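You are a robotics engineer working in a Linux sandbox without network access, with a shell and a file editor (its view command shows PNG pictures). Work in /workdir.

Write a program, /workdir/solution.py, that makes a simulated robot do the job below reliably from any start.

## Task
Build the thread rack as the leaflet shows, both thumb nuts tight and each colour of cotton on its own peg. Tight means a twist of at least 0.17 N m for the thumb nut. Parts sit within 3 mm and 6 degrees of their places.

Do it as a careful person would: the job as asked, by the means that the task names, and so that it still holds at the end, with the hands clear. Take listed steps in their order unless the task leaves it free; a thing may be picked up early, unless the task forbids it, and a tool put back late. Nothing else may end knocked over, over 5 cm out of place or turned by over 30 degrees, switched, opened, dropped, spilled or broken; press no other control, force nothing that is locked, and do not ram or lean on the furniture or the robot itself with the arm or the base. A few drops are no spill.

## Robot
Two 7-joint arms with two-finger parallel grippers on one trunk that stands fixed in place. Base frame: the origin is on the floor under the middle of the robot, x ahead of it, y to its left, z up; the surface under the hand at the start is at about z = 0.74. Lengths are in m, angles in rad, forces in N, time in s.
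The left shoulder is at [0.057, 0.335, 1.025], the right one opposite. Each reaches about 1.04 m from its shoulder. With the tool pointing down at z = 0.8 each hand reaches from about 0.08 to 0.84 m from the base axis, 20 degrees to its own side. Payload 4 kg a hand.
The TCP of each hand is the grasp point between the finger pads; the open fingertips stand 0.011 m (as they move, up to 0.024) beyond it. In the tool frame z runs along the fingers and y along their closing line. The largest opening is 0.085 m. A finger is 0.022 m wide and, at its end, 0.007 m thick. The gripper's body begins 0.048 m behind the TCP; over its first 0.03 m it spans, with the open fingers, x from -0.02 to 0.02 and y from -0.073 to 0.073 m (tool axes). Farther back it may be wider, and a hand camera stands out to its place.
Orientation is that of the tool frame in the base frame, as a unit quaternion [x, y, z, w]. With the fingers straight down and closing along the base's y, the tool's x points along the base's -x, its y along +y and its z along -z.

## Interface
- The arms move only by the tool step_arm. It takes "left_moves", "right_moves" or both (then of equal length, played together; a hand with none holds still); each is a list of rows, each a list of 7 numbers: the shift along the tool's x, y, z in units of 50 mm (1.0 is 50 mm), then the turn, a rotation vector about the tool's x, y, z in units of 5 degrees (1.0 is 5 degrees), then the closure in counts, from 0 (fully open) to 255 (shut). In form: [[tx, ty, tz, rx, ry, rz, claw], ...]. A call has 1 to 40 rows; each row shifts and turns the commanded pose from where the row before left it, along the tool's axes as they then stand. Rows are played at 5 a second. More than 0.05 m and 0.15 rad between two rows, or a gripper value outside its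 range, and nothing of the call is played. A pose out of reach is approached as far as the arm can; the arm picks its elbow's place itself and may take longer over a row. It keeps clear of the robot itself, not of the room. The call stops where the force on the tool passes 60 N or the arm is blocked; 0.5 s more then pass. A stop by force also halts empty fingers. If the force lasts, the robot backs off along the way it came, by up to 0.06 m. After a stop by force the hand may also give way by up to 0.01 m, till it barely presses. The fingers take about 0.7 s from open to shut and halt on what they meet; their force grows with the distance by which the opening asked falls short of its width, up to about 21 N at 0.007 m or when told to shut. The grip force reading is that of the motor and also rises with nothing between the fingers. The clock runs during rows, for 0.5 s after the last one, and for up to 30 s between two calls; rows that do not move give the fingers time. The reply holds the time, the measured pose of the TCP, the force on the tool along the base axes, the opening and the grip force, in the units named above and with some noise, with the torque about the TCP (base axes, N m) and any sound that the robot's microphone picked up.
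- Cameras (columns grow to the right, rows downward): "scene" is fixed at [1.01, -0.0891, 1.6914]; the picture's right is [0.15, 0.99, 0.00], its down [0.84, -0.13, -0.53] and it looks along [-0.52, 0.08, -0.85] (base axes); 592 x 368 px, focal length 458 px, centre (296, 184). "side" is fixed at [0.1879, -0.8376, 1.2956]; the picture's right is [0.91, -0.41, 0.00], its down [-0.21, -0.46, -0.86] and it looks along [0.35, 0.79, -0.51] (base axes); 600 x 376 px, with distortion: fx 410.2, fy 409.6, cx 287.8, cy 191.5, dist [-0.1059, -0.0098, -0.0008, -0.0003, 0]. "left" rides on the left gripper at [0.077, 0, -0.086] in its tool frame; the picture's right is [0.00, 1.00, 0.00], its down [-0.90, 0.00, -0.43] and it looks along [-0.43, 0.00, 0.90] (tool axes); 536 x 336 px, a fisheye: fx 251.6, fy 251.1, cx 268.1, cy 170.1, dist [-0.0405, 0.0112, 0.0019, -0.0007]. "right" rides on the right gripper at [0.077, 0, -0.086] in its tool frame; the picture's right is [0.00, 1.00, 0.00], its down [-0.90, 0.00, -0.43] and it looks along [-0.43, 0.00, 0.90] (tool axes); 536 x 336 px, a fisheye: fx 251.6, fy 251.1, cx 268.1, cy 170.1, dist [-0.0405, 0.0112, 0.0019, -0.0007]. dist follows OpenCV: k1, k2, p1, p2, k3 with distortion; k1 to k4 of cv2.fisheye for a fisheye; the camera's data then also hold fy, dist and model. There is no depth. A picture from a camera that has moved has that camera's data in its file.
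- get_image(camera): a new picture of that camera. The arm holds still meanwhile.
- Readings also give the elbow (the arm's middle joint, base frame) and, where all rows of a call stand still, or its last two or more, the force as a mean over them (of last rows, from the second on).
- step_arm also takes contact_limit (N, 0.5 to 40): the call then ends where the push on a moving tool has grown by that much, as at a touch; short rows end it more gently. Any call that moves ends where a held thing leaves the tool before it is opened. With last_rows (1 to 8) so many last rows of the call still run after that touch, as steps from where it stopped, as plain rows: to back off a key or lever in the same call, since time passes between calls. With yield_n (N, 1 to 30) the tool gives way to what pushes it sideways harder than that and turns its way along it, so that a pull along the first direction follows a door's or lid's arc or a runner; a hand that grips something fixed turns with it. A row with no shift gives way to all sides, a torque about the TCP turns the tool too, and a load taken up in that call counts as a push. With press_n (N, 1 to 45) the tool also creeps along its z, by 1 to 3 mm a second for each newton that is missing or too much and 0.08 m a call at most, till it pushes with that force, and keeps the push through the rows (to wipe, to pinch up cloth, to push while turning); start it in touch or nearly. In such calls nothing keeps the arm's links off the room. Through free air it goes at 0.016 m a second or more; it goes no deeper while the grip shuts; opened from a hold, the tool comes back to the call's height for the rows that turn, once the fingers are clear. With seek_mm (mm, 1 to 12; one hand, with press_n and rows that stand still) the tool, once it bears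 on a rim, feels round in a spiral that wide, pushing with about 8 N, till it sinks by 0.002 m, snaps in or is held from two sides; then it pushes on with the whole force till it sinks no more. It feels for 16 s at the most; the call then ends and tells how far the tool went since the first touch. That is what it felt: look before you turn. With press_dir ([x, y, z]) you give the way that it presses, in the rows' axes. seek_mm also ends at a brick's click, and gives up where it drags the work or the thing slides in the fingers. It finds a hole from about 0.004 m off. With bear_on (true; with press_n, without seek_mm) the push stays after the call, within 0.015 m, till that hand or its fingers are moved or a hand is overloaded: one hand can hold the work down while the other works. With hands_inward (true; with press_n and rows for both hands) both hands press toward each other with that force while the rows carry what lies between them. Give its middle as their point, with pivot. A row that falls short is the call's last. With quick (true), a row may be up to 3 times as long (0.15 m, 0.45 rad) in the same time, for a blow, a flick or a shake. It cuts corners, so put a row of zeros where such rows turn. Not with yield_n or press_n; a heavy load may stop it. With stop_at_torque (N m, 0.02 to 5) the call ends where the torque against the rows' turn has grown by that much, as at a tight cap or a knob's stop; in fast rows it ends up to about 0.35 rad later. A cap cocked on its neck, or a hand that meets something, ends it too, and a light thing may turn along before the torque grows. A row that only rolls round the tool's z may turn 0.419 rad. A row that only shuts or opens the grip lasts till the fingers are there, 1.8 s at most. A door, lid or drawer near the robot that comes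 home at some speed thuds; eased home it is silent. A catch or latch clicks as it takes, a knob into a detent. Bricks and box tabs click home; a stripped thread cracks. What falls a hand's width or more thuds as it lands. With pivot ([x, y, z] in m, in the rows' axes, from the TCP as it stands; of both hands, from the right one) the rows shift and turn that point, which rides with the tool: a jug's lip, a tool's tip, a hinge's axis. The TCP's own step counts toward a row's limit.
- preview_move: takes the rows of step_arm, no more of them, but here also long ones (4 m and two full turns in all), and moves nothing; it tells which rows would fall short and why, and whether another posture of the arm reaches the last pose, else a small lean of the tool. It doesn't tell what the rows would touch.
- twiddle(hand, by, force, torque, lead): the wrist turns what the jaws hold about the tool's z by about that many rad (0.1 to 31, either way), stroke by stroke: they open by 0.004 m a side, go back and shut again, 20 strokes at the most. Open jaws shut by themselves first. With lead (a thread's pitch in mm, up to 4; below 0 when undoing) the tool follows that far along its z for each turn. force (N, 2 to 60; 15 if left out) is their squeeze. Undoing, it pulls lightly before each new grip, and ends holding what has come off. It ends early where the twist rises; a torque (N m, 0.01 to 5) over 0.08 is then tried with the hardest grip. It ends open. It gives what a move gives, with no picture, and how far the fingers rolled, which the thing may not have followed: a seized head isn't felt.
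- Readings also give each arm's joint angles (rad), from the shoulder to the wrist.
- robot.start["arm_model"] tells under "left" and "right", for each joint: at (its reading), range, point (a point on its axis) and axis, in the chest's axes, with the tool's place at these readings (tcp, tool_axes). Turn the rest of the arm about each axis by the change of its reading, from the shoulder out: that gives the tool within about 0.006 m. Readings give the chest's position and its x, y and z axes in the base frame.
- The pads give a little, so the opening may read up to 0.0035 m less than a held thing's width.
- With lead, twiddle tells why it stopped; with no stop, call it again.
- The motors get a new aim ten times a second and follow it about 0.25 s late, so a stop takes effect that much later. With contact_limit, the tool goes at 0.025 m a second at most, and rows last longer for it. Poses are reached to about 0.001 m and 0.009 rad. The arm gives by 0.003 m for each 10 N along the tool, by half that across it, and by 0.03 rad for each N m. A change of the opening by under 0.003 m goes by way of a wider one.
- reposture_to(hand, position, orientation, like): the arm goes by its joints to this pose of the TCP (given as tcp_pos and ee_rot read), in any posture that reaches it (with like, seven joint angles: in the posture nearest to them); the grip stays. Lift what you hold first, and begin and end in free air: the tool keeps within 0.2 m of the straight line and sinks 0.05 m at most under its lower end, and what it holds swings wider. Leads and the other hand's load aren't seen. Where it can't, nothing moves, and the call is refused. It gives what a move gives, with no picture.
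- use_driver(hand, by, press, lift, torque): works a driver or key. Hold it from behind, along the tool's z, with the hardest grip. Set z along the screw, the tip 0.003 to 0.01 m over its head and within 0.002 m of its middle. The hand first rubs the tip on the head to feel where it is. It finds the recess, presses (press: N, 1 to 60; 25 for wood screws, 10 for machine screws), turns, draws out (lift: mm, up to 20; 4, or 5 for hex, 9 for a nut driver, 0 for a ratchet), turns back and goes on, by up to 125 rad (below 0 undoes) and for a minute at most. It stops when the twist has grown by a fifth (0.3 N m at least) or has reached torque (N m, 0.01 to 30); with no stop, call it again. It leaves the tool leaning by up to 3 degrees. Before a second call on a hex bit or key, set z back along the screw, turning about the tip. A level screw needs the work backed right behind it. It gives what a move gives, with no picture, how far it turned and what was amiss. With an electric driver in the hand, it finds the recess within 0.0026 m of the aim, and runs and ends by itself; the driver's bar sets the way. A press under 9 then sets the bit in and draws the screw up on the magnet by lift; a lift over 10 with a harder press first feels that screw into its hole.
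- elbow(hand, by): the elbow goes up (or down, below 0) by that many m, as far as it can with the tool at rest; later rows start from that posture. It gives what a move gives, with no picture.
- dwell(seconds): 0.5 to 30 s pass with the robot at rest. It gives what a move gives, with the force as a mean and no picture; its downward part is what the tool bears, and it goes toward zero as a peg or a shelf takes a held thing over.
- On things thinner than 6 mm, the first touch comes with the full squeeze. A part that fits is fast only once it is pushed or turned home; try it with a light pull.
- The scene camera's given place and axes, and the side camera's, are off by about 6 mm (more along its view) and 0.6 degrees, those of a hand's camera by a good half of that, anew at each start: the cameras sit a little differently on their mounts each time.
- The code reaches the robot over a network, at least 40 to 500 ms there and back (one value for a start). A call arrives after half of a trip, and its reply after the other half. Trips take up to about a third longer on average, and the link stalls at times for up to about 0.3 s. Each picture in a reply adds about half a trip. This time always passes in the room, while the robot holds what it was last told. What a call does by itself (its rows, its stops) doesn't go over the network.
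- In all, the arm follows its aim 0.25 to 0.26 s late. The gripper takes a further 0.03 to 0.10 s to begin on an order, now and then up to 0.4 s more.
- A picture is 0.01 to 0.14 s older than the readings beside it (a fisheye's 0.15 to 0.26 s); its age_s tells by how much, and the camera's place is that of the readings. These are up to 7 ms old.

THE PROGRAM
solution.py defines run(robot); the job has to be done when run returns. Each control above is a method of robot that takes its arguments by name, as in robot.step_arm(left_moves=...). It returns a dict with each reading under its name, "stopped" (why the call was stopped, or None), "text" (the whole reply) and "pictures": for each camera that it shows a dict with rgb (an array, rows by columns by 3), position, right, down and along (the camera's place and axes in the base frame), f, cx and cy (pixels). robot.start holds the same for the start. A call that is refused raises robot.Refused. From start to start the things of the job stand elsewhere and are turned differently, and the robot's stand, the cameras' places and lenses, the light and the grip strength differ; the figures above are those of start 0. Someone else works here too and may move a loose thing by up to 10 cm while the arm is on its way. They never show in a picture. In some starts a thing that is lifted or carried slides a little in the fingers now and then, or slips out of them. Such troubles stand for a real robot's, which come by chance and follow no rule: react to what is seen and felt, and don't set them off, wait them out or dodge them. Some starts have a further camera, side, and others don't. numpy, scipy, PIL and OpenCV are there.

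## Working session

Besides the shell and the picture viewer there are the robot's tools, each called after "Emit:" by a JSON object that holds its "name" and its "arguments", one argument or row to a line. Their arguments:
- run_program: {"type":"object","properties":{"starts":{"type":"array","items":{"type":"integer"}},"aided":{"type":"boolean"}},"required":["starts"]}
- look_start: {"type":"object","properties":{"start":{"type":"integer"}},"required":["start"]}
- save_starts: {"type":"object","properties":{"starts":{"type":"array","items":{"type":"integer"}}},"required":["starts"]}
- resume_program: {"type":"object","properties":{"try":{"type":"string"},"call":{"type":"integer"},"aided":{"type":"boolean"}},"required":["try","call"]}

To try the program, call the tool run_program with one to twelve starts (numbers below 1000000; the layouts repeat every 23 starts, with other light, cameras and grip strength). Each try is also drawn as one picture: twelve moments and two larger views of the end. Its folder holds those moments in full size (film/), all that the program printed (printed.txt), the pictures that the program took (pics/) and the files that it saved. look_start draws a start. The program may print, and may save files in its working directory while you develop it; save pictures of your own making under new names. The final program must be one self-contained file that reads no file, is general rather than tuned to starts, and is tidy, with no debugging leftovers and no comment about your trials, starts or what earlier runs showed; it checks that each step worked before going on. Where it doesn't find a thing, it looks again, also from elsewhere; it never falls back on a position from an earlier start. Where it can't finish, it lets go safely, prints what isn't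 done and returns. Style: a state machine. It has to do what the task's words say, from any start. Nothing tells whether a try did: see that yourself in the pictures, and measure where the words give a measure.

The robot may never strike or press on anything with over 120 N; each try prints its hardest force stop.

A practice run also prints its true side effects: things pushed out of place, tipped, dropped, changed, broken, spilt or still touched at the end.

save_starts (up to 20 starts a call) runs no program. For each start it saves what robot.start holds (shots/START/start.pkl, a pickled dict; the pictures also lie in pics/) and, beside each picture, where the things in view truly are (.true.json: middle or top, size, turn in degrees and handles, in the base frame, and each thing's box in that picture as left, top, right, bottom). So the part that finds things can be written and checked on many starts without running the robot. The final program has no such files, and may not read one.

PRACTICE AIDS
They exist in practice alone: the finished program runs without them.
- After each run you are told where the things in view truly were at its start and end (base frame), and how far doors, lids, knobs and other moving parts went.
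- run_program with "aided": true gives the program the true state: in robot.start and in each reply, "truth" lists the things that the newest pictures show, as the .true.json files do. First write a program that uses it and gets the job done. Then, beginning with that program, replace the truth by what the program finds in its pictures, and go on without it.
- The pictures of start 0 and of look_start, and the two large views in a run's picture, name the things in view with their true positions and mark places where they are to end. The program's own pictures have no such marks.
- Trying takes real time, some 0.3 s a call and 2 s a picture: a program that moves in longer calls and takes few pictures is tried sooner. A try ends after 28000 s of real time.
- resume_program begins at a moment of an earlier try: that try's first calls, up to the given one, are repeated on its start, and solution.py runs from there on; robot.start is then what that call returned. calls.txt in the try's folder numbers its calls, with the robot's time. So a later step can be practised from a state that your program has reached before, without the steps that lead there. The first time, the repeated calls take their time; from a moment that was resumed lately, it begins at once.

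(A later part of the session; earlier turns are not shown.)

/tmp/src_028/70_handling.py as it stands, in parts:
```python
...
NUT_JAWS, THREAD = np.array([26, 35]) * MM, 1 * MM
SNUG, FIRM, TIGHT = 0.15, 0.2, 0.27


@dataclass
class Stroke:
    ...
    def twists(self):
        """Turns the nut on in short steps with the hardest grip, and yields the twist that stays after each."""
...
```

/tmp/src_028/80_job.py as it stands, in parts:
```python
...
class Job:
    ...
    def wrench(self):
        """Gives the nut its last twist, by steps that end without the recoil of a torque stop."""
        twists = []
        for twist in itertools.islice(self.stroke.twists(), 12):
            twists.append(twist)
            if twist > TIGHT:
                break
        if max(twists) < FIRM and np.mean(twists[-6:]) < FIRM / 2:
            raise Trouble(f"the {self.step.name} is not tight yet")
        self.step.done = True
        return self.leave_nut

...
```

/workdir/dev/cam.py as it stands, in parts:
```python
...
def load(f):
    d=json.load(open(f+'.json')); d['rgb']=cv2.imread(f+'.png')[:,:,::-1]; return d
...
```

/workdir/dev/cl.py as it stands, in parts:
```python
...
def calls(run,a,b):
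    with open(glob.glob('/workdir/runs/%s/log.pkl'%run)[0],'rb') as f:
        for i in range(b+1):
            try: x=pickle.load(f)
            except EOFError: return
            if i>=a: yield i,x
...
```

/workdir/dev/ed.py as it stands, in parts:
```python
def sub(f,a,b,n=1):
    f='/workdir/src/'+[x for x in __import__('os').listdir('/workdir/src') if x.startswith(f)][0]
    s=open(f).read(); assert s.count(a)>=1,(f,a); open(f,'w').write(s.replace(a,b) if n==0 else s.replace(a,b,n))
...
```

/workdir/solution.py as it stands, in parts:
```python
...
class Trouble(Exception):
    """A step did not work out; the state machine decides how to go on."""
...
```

```bash
cd /workdir; cmp solution.py /tmp/solution_028.py && echo same; ls runs/028_start115 runs/028_start115/film | head -40; head -c 600 runs/028_start115/calls.txt; echo; tail -5 runs/028_start119/calls.txt | cut -c1-400
```

```text
same
runs/028_start115:
calls.txt
film
film.png
pics
printed.txt
solution.py

runs/028_start115/film:
00_0s.png
01_44s.png
02_100s.png
03_142s.png
04_219s.png
05_305s.png
06_468s.png
07_644s.png
08_842s.png
09_989s.png
10_1162s.png
11_1342s.png
1 1.4 s step_arm
2 2.9 s step_arm
3 10.5 s reposture_to
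4 18.5 s reposture_to
5 20.6 s step_arm
6 21.9 s step_arm
7 22.0 s get_image
8 24.4 s step_arm
9 24.6 s get_image
10 26.7 s step_arm
11 26.9 s get_image
12 29.2 s step_arm
13 29.4 s get_image
14 31.9 s step_arm
15 32.0 s get_image
16 34.3 s step_arm
17 36.3 s step_arm
18 38.4 s step_arm
19 39.6 s step_arm
20 39.7 s get_image
21 42.1 s step_arm
22 42.2 s get_image
23 44.4 s step_arm
24 44.6 s get_image
25 46.9 s step_arm
26 47.0 s get_image
27 49.4 s step_arm
28 49.5 s get_image
29 51.9 s step_arm
30 53.5 s step_arm
31 68.4 s step_arm
32 6
937 1823.7 s step_arm
938 1825.1 s step_arm
939 1825.2 s get_image
940 1831.1 s step_arm
941 1834.4 s step_arm
```

```bash
cd /workdir/dev; cat > v028.py <<'EOF'
import numpy as np
D={
115:((.608,-.041,2),[(.545,-.11),(.588,-.108),(.632,-.107),(.676,-.105),(.543,-.058),(.587,-.057),(.631,-.055),(.675,-.053),(.542,-.006),(.585,-.004),(.628,-.002),(.672,0),(.606,.037),(.508,-.045),(.708,-.038)]),
116:((.682,.062,56),[(.7,-.03),(.724,.006),(.749,.042),(.774,.08),(.657,.001),(.681,.036),(.706,.072),(.731,.109),(.613,.029),(.639,.065),(.663,.101),(.688,.137),(.618,.105),(.625,-.02),(.738,.145)]),
117:((.667,.07,-46),[(.575,.073),(.606,.04),(.636,.01),(.666,-.022),(.611,.108),(.643,.076),(.672,.045),(.704,.013),(.649,.144),(.68,.111),(.71,.081),(.741,.049),(.724,.125),(.598,.142),(.738,-.002)]),
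118:((.348,-.452,-171),[(.403,-.376),(.36,-.383),(.316,-.389),(.273,-.396),(.41,-.427),(.368,-.434),(.324,-.44),(.28,-.448),(.419,-.479),(.375,-.486),(.333,-.493),(.288,-.5),(.36,-.528),(.446,-.436),(.249,-.466)]),
119:((.702,-.049,-49),[(.61,-.043),(.638,-.075),(.668,-.108),(.697,-.141),(.648,-.009),(.677,-.042),(.706,-.073),(.735,-.106),(.687,.026),(.716,-.006),(.745,-.039),(.774,-.072),(.76,.004),(.636,.026),(.768,-.123)]),
120:((.692,.089,-44),[(.6,.088),(.631,.056),(.662,.026),(.694,-.004),(.636,.125),(.667,.095),(.699,.063),(.729,.033),(.671,.161),(.703,.13),(.734,.1),(.765,.07),(.746,.144),(.62,.158),(.763,.019)]),
121:((.478,-.421,159),[(.562,-.384),(.521,-.369),(.48,-.353),(.439,-.336),(.544,-.432),(.503,-.416),(.462,-.401),(.421,-.385),(.525,-.479),(.484,-.464),(.444,-.448),(.403,-.432),(.449,-.494),(.571,-.458),(.385,-.385)]),
122:((.423,-.472,-84),[(.351,-.414),(.356,-.458),(.361,-.501),(.366,-.544),(.403,-.409),(.408,-.453),(.412,-.497),(.417,-.54),(.455,-.403),(.459,-.448),(.464,-.491),(.468,-.534),(.501,-.464),(.412,-.373),(.435,-.571)]),
123:((.382,-.424,-89),[(.314,-.36),(.315,-.404),(.317,-.447),(.318,-.491),(.367,-.359),(.368,-.403),(.369,-.446),(.369,-.49),(.419,-.358),(.42,-.403),(.421,-.446),(.422,-.49),(.46,-.423),(.379,-.324),(.384,-.524)]),
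124:((.659,.061,-48),[(.566,.066),(.596,.034),(.625,0),(.654,-.032),(.605,.101),(.635,.069),(.664,.037),(.694,.003),(.643,.136),(.673,.103),(.702,.071),(.731,.039),(.716,.114),(.591,.135),(.726,-.012)]),
125:((.515,-.359,-86),[(.446,-.298),(.449,-.341),(.451,-.385),(.453,-.43),(.497,-.295),(.5,-.338),(.503,-.383),(.506,-.426),(.549,-.292),(.552,-.336),(.554,-.379),(.558,-.423),(.593,-.354),(.508,-.259),(.522,-.459)]),
126:((.605,-.052,49),[(.613,-.145),(.641,-.112),(.67,-.08),(.7,-.047),(.573,-.112),(.603,-.079),(.631,-.045),(.66,-.013),(.533,-.077),(.562,-.044),(.591,-.012),(.62,.022),(.547,-.002),(.54,-.127),(.671,.023)])}
G=np.array([(x,y) for y in (-66,-14,38) for x in (-66,-22,22,66)]+[(0,78),(-100,0),(100,0)],float)
for s,((bx,by,a),P) in D.items():
    a=np.radians(a);R=np.array([[np.cos(a),-np.sin(a)],[np.sin(a),np.cos(a)]])
    e=np.linalg.norm((np.array(P)-[bx,by])@R*1000-G,axis=1)
    print(s,'worst reel %.1f bar %.1f sides %.1f %.1f'%(e[:12].max(),*e[12:]))
EOF
python3 v028.py
python3 - <<'EOF'
from PIL import Image
im=Image.open('/workdir/runs/028_start115/film.png'); print(im.size)
print(Image.open('/workdir/runs/028_start115/film/11_1342s.png').size)
EOF
ls ../runs/028_start115/pics | tail -3
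```

```text
115 worst reel 1.5 bar 0.7 sides 0.5 0.5
116 worst reel 1.6 bar 0.9 sides 1.4 0.1
117 worst reel 2.1 bar 1.2 sides 0.5 1.5
118 worst reel 1.6 bar 1.1 sides 0.8 1.7
119 worst reel 2.0 bar 2.0 sides 0.6 1.5
120 worst reel 1.7 bar 1.1 sides 0.5 1.1
121 worst reel 2.1 bar 1.1 sides 1.2 0.4
122 worst reel 1.9 bar 0.5 sides 0.7 1.6
123 worst reel 1.7 bar 0.4 sides 1.3 0.3
124 worst reel 1.8 bar 1.3 sides 1.1 1.3
125 worst reel 1.7 bar 0.5 sides 0.2 0.2
126 worst reel 2.4 bar 1.5 sides 0.8 0.6
(1280, 1000)
(640, 400)
767_left.png
769_left.json
769_left.png
```

View /workdir/runs/028_start119/film.png

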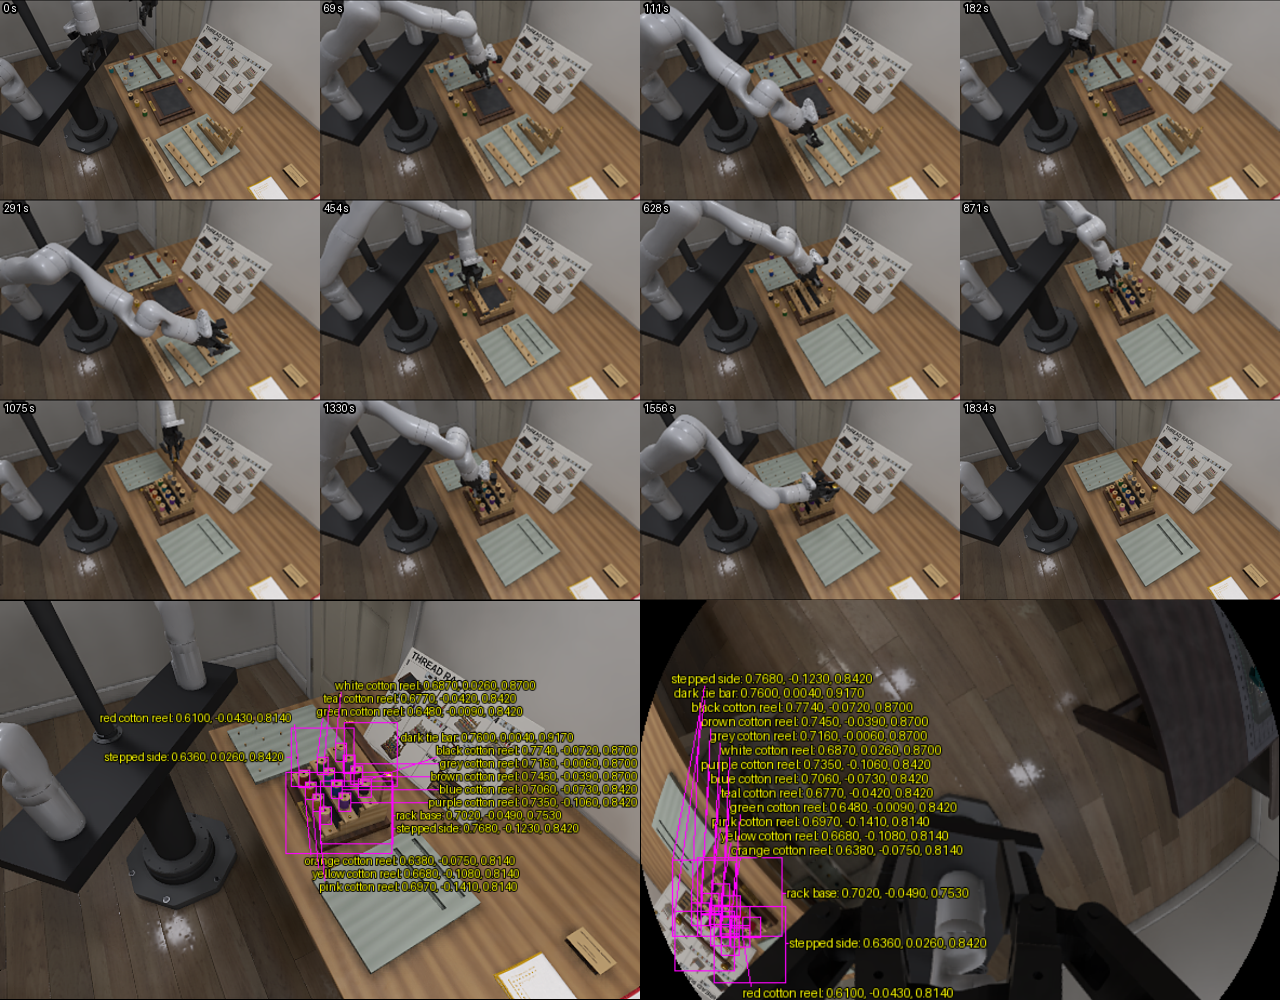

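```bash
cd /workdir/dev; cat > m028.py <<'EOF'
import numpy as np,glob,json,cv2,sys,io,contextlib
with contextlib.redirect_stdout(io.StringIO()): from v028 import D
tiles=[]
for s,((bx,by,a),P) in D.items():
    fs=sorted(glob.glob(f'/workdir/runs/028_start{s}/pics/*.json'),key=lambda f:int(f.split('/')[-1].split('_')[0]))[-6:]
    a=np.radians(a);R=np.array([[np.cos(a),-np.sin(a)],[np.sin(a),np.cos(a)]])
    for x in (-.1,.1):
        p=np.r_[R@[x,.078]+[bx,by],.74+.012+.178]
        best=None
        for f in fs:
            j=json.load(open(f)); d=p-np.array(j['position']); c=np.array([d@j['right'],d@j['down'],d@j['along']])
            r=np.linalg.norm(d); th=np.arctan2(np.hypot(*c[:2]),c[2]); u=np.array([j['cx'],j['cy']])+j['f']*th*c[:2]/np.hypot(*c[:2])
            sc=r+0.2*th-0.15*np.hypot(*d[:2])/r
            if 40<u[0]<496 and 40<u[1]<230 and (best is None or sc<best[0]): best=(sc,f,u)
        _,f,u=best; im=cv2.imread(f[:-4]+'png'); u=u.astype(int)
        t=cv2.resize(im[u[1]-38:u[1]+38,u[0]-38:u[0]+38],(210,210),interpolation=cv2.INTER_CUBIC)
        t=np.clip(255*(t/255.)**0.7,0,255).astype(np.uint8)
        cv2.putText(t,f'{s} {"L" if x<0 else "R"}',(3,15),0,.5,(0,255,255),1); tiles.append(t)
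cv2.imwrite('/tmp/nuts028.png',np.vstack([np.hstack(tiles[i:i+6]) for i in range(0,24,6)]))
EOF
python3 m028.py
```

```text
(no output)
```

View /tmp/nuts028.png

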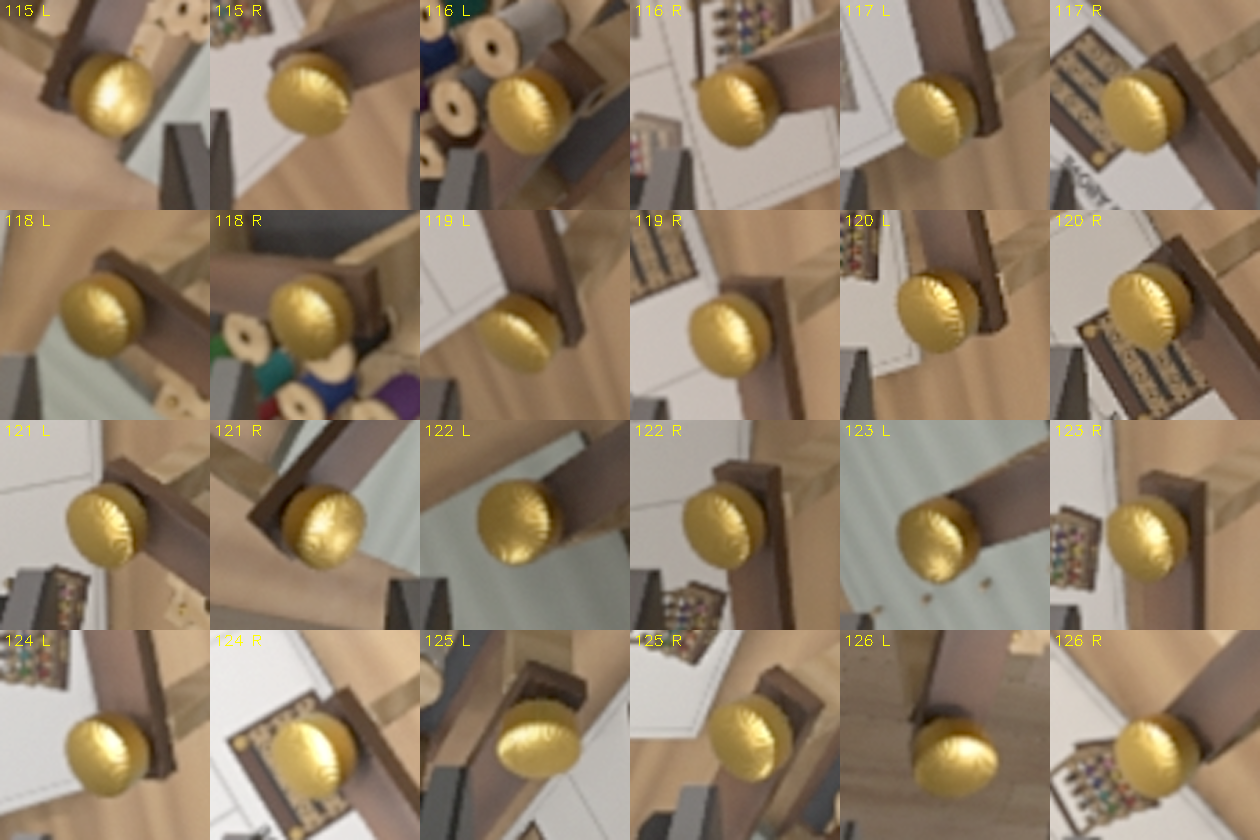

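```bash
cd /workdir; for d in runs/026*; do echo -n "$(basename $d) "; grep -h TWIST $d/notes.txt 2>/dev/null | awk '{printf "%s ", $5}' | cut -c1-200; echo; done
```

```text
026_start108 0.17 0.23 0.32 0.21 0.22 0.18 0.14 0.32 

026_start71 0.07 0.27 0.27 0.22 0.19 0.06 0.00 0.18 0.29 0.04 0.22 0.25 0.31 

026_start73 0.11 0.04 0.20 0.29 0.13 0.13 0.28 

026_start74 0.08 0.18 0.18 0.34 0.31 

026_start75 0.26 0.20 0.17 0.10 0.19 0.34 0.08 0.08 0.20 0.24 0.39 

026_start77 0.25 0.16 0.10 0.07 0.06 0.22 0.25 0.09 0.07 -0.02 0.20 0.17 -0.07 0.17 0.27 0.23 0.12 0.10 0.00 0.13 0.30 

026_start80 0.12 0.00 0.16 0.26 0.32 0.23 0.09 0.08 0.24 0.25 0.28 

026_start82 0.03 0.17 0.26 0.21 0.20 0.09 0.00 0.20 0.26 0.17 0.13 0.06 0.17 0.08 0.01 0.21 0.23 0.12 0.14 0.07 0.04 0.14 0.29 

026_start83 0.07 0.05 0.18 0.27 0.25 0.20 0.16 0.09 -0.01 0.36 0.01 0.25 0.26 0.39 

026_start84 
026_start88 0.08 0.26 0.31 0.16 0.25 0.32 

026_start89 0.25 0.19 0.15 0.09 0.03 0.27 0.24 0.19 0.09 0.01 0.20 0.13 0.12 0.12 0.14 0.30 
```

```bash
cd /workdir; for s in 118 119 123 124 125 126; do echo == $s; cat runs/028_start$s/printed.txt | cut -c1-150; python3 - <<EOF
L=[l.split() for l in open('/workdir/runs/028_start$s/calls.txt')]
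t=[float(l[1]) for l in L]
print([(L[i][0],L[i][1],round(t[i]-t[i-1])) for i in range(1,len(L)) if t[i]-t[i-1]>11][:30])
EOF
done
```

```text
== 118
left side: the side does not sit in its place
top rail: the rail could not be grasped
top rail: the rail could not be grasped
right thumb nut: the thumb nut is not where it was
The rack is built and both thumb nuts are tight.
[('31', '70.4', 11), ('125', '220.6', 14)]
== 119
bottom rail: the rail did not come up
bottom rail: the rail did not come up
red reel: the red reel is not where it was
right thumb nut: the right thumb nut could not be turned: out of reach
right thumb nut: the right thumb nut is not tight yet
The rack is built and both thumb nuts are tight.
[('31', '69.1', 15), ('123', '209.6', 13), ('657', '1054.5', 15), ('734', '1283.1', 15), ('788', '1393.3', 18)]
== 123
bottom rail: the right hand was stopped on its way: stopped in row 8 (right hand): the held thing left the tool; the commanded pose is now the measure
The rack is built and both thumb nuts are tight.
[('31', '65.8', 12), ('124', '211.4', 23), ('129', '233.7', 18)]
== 124
bottom rail: the bottom rail did not go into its place
bottom rail: something is in the way under the rail
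bottom rail: the rail is not where it was
The rack is built and both thumb nuts are tight.
[('32', '70.0', 13), ('128', '233.8', 20), ('599', '1012.9', 13)]
== 125
right side: the side is out of place
top rail: the rail did not come up
left thumb nut: the thumb nut did not come up
The rack is built and both thumb nuts are tight.
[('31', '77.9', 14), ('123', '240.2', 16)]
== 126
right side: the right hand did not reach its goal
white reel: the white reel is not where it was
right thumb nut: the right hand did not reach its goal
The rack is built and both thumb nuts are tight.
[('32', '67.8', 14), ('122', '201.4', 20), ('220', '382.4', 12), ('710', '1242.1', 13), ('761', '1343.1', 15)]
```

View /workdir/runs/028_start124/film.png

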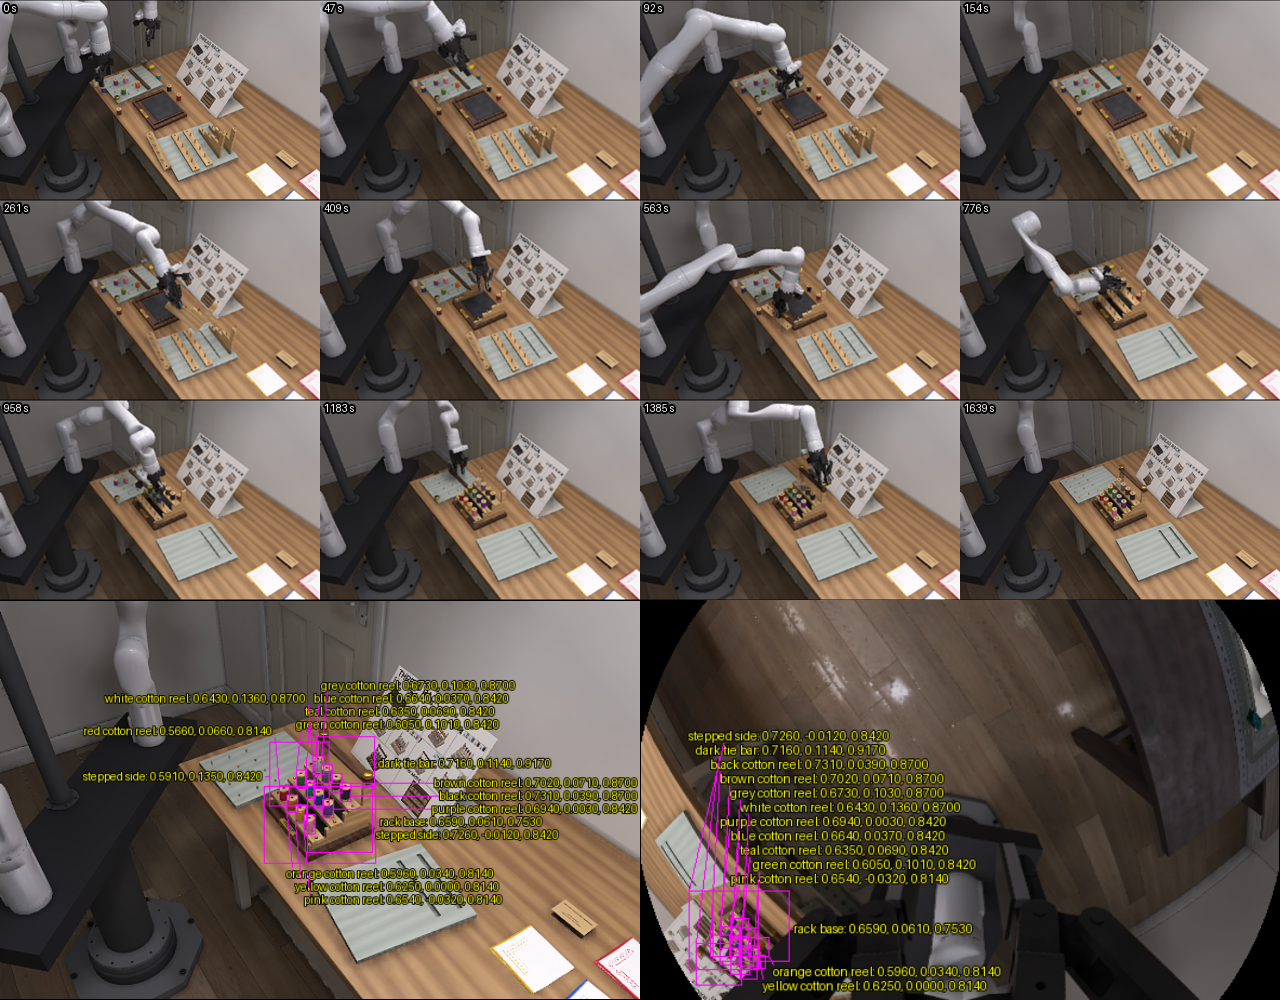

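```bash
cd /workdir/dev; cat > mt.py <<'EOF'
import sys,glob,cv2,numpy as np
run,a,b,n=sys.argv[1],float(sys.argv[2]),float(sys.argv[3]),int(sys.argv[4])
L=[l.split() for l in open(f'/workdir/runs/{run}/calls.txt')]
ims=[(int(l[0]),float(l[1])) for l in L if l[3]=='get_image']
fs=sorted([f for f in glob.glob(f'/workdir/runs/{run}/pics/*.png')],key=lambda f:int(f.split('/')[-1].split('_')[0]))
fs=fs[len(fs)-len(ims):]
sel=[(f,c,t) for f,(c,t) in zip(fs,ims) if a<=t<=b]
print(len(sel),[(c,int(t)) for _,c,t in sel])
sel=[sel[i] for i in sorted(set(np.linspace(0,len(sel)-1,n).round().astype(int)))]
T=[]
for f,c,t in sel:
    im=cv2.resize(cv2.imread(f),(402,252),interpolation=cv2.INTER_AREA); cv2.putText(im,f'c{c} {t:.0f}s {f.split("/")[-1]}',(3,15),0,.45,(0,255,255),1); T.append(im)
while len(T)%4: T.append(0*T[0])
cv2.imwrite(sys.argv[5],np.vstack([np.hstack(T[i:i+4]) for i in range(0,len(T),4)]))
EOF
python3 mt.py 028_start124 430 680 16 /tmp/a124.png | cut -c1-1200
```

```text
55 [(241, 442), (245, 448), (249, 453), (251, 456), (254, 461), (257, 471), (260, 474), (263, 478), (266, 482), (269, 486), (272, 490), (275, 494), (278, 497), (281, 501), (284, 504), (287, 508), (290, 512), (293, 516), (296, 520), (299, 523), (302, 527), (305, 531), (308, 538), (311, 542), (314, 546), (317, 550), (320, 554), (323, 559), (325, 562), (332, 578), (337, 586), (340, 590), (343, 595), (346, 599), (348, 600), (350, 602), (352, 604), (354, 605), (356, 610), (361, 617), (363, 620), (365, 622), (368, 627), (371, 630), (373, 633), (376, 636), (380, 643), (384, 649), (387, 654), (389, 656), (392, 661), (395, 665), (397, 668), (400, 671), (405, 679)]
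```

View /tmp/a124.png

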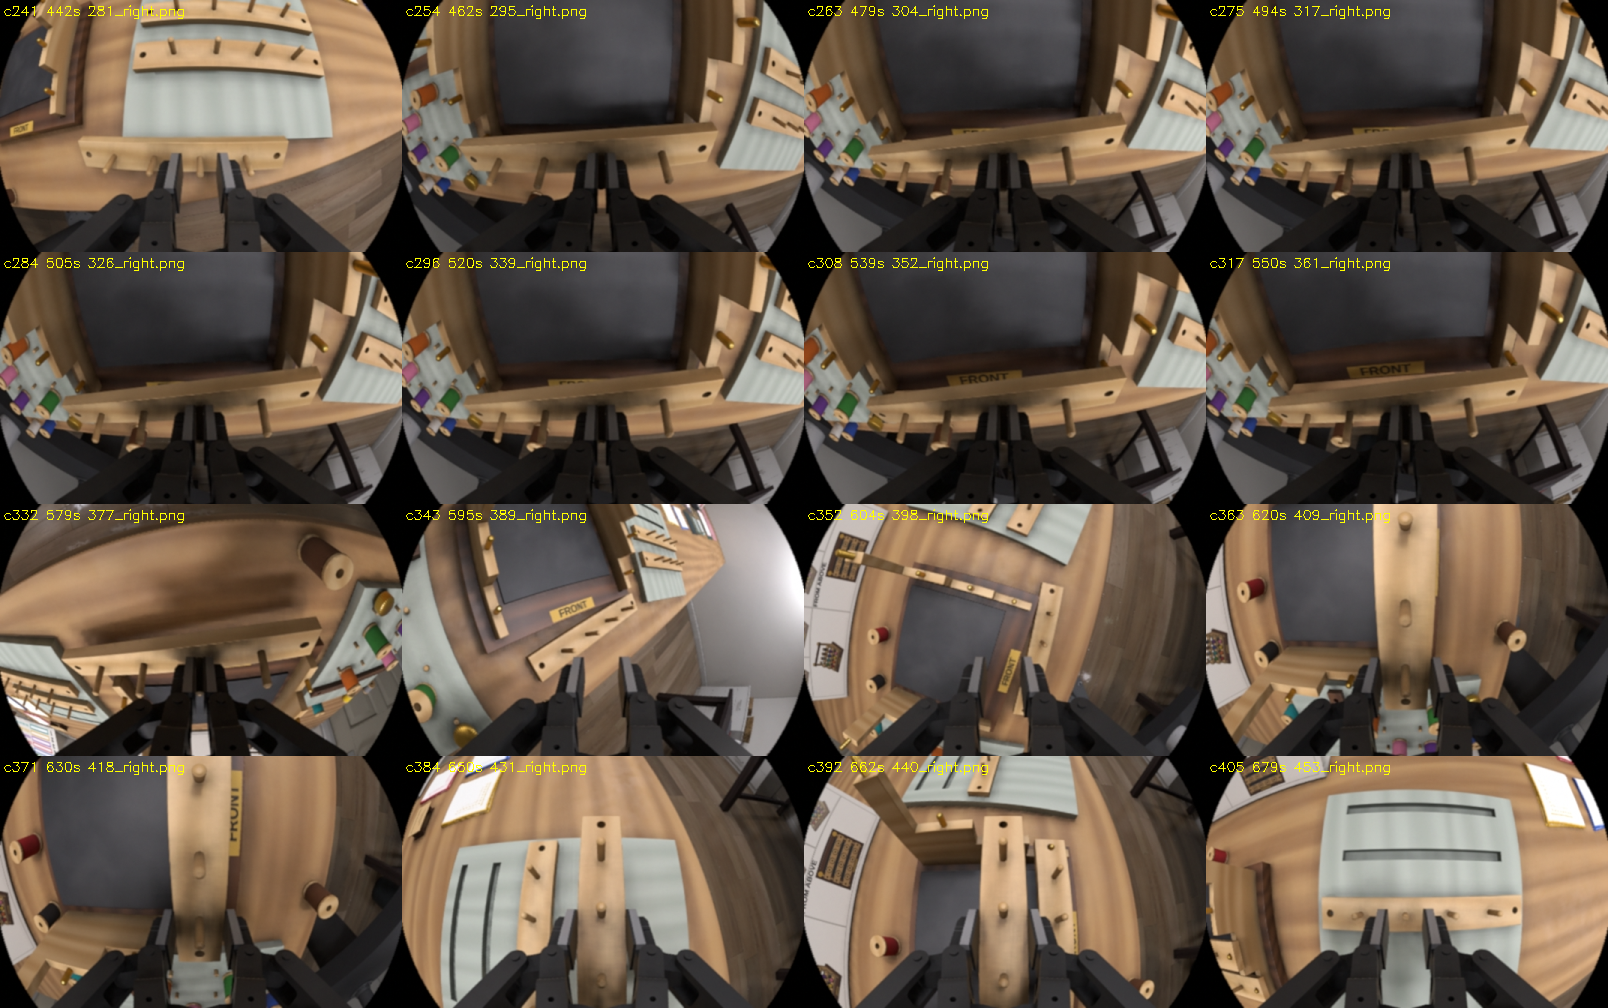

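```bash
cd /workdir/dev; python3 mt.py 028_start125 240 560 20 /tmp/a125.png | cut -c1-200;  python3 mt.py 028_start118 220 420 16 /tmp/a118.png | cut -c1-200
```

```text
64 [(124, 240), (127, 246), (130, 255), (133, 261), (136, 273), (141, 282), (144, 289), (146, 291), (149, 298), (152, 304), (154, 306), (158, 313), (161, 319), (166, 328), (169, 334), (171, 337), (174
40 [(127, 222), (129, 226), (135, 248), (141, 258), (144, 262), (146, 265), (149, 270), (152, 274), (155, 279), (158, 283), (160, 286), (162, 288), (166, 294), (169, 298), (171, 302), (176, 312), (180
```

View /tmp/a125.png

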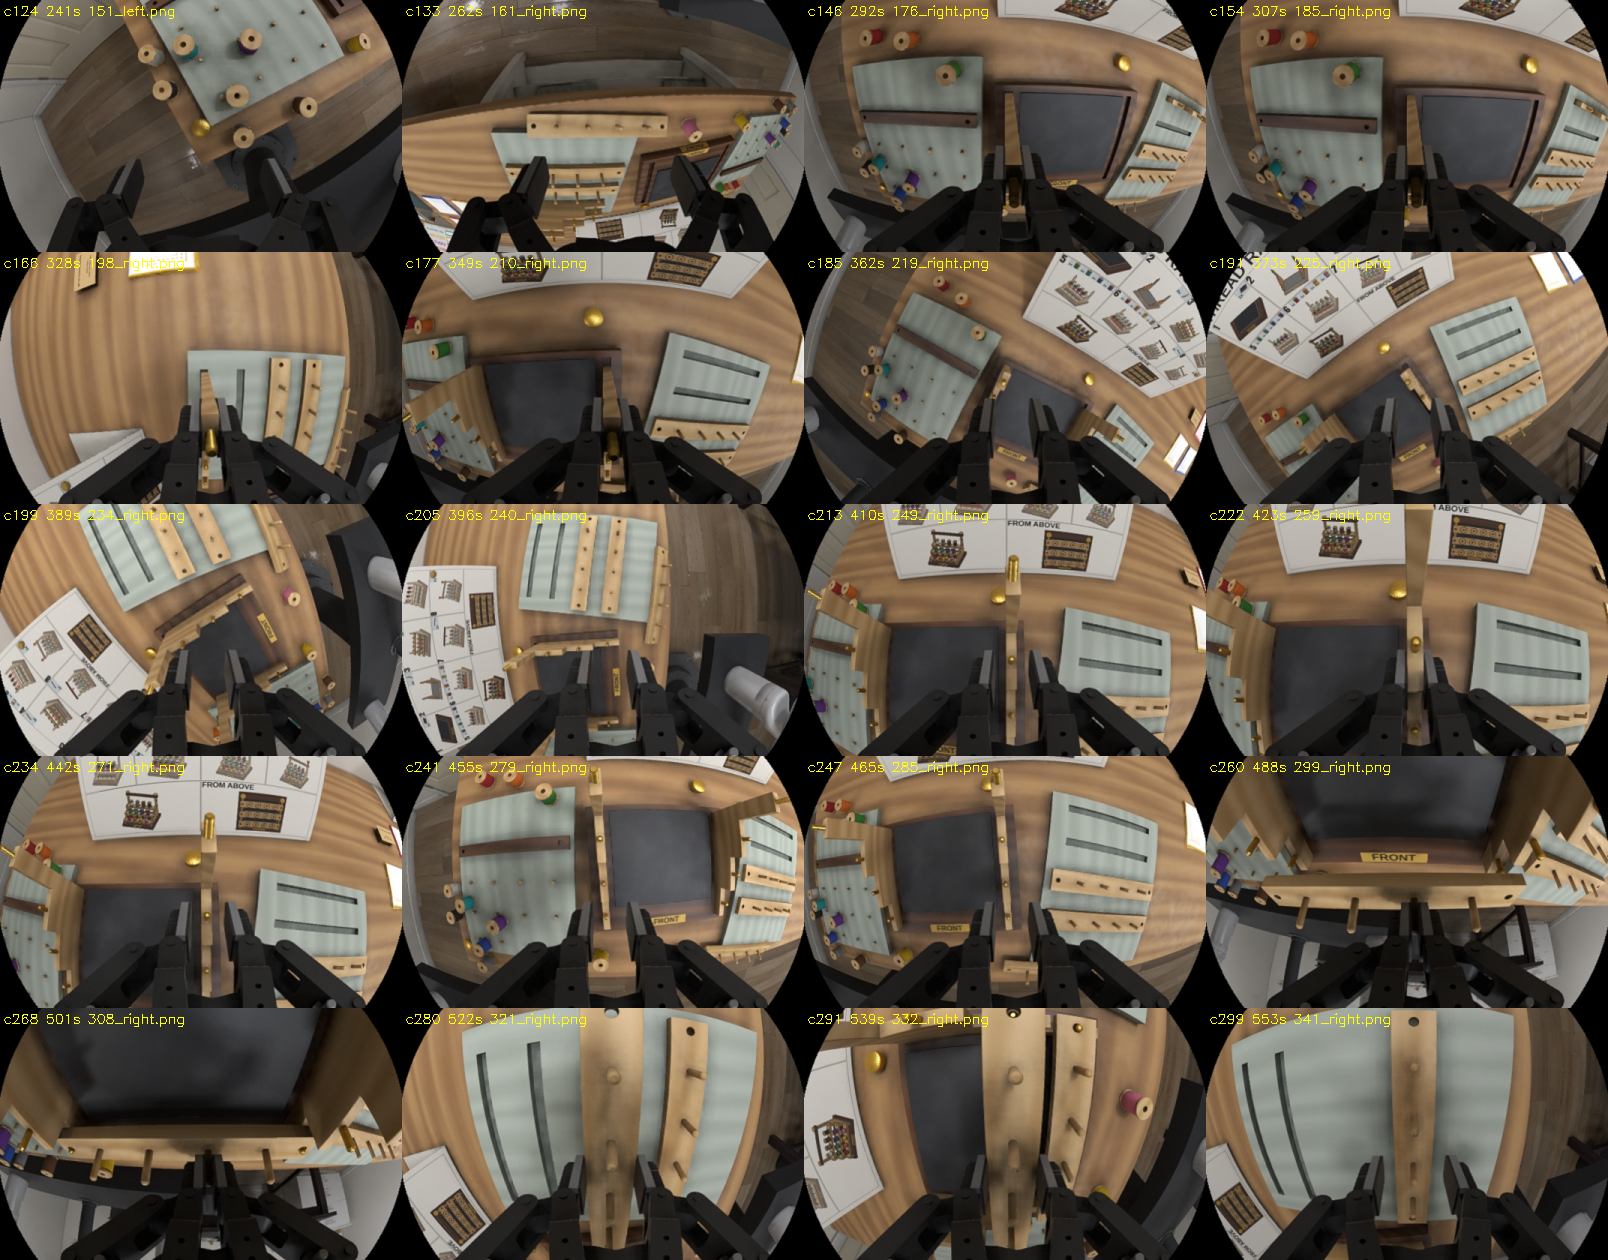

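View /tmp/a118.png

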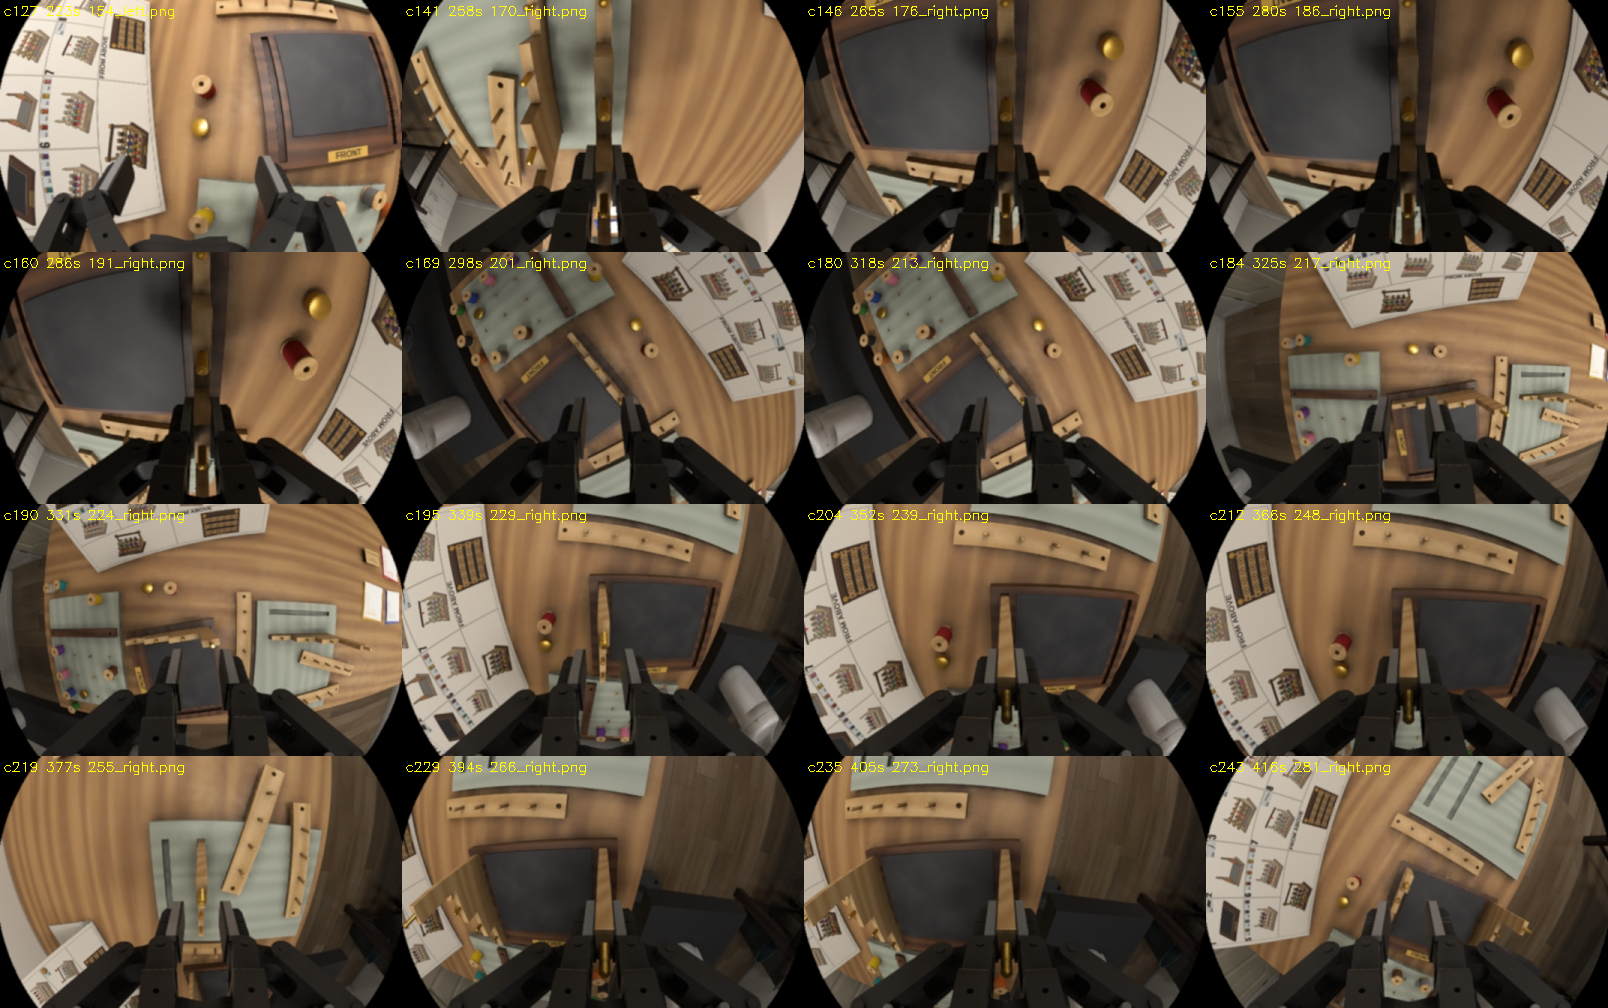

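```bash
cd /workdir/dev; cat > e34.py <<'EOF'
from ed import *
sub('70_handling.py','''SNUG, FIRM, TIGHT = 0.15, 0.2, 0.27
''','''SNUG, FIRM, TIGHT = 0.15, 0.2, 0.27
TWIST_ASKED, TWIST_MARGIN = 0.17, 0.06
''')
sub('80_job.py','''        """Gives the nut its last twist, by steps that end without the recoil of a torque stop."""
''','''        """Gives the nut its last twist, by steps that end without the recoil of a torque stop.

        The reading must pass the twist that is asked by a margin for its noise, which shrinks after failures.
        """
''')
sub('80_job.py','''        if max(twists) < FIRM and np.mean(twists[-6:]) < FIRM / 2:
            raise Trouble(f"the {self.step.name} is not tight yet")
''','''        if max(twists) < TWIST_ASKED + TWIST_MARGIN / (1 + self.step.failures):
            raise Trouble(f"the {self.step.name} is not tight yet")
        print(f"{self.step.name}: tightened with {max(twists):.2f} N m")
''')
EOF
python3 e34.py; cd ..; python3 build.py; diff /tmp/solution_028.py solution.py; rm -rf /tmp/src_029; cp -r src /tmp/src_029; cp solution.py /tmp/solution_029.py; cd /tmp/dryrun; timeout 400 python3 /workdir/dev/dry.py 15 2>&1 | tail -6 | cut -c1-200
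```

```text
2264a2265
> TWIST_ASKED, TWIST_MARGIN = 0.17, 0.06
2630c2631,2634
<         """Gives the nut its last twist, by steps that end without the recoil of a torque stop."""
---
>         """Gives the nut its last twist, by steps that end without the recoil of a torque stop.
> 
>         The reading must pass the twist that is asked by a margin for its noise, which shrinks after failures.
>         """
2636c2640
<         if max(twists) < FIRM and np.mean(twists[-6:]) < FIRM / 2:
---
>         if max(twists) < TWIST_ASKED + TWIST_MARGIN / (1 + self.step.failures):
2637a2642
>         print(f"{self.step.name}: tightened with {max(twists):.2f} N m")
    c,V,_=cached(s); K=[Thing(SHAPES[n],p) for n,p in pickle.load(open(f'/workdir/dev/cache/{s}_all.pkl','rb'))]; tt=true_things(s)
          ~~~~~~^^^
  File "/workdir/dev/vt.py", line 51, in cached
    c,V,F=pickle.load(open(f'/workdir/dev/cache/{s}.pkl','rb')); return c,V,[Thing(SHAPES[n],p) for n,p in F]
                      ~~~~^^^^^^^^^^^^^^^^^^^^^^^^^^^^^^^^^^^^
FileNotFoundError: [Errno 2] No such file or directory: '/workdir/dev/cache/15.pkl'
```

```bash
cd /tmp/dryrun; timeout 400 python3 /workdir/dev/dry.py 4 2>&1 | tail -6 | cut -c1-200; cmp /workdir/solution.py /tmp/solution_029.py && echo same
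```

```text
4 t 1150 cpu 39
   left thumb nut: tightened with 0.30 N m
   right thumb nut: tightened with 0.30 N m
   The rack is built and both thumb nuts are tight.
same
```

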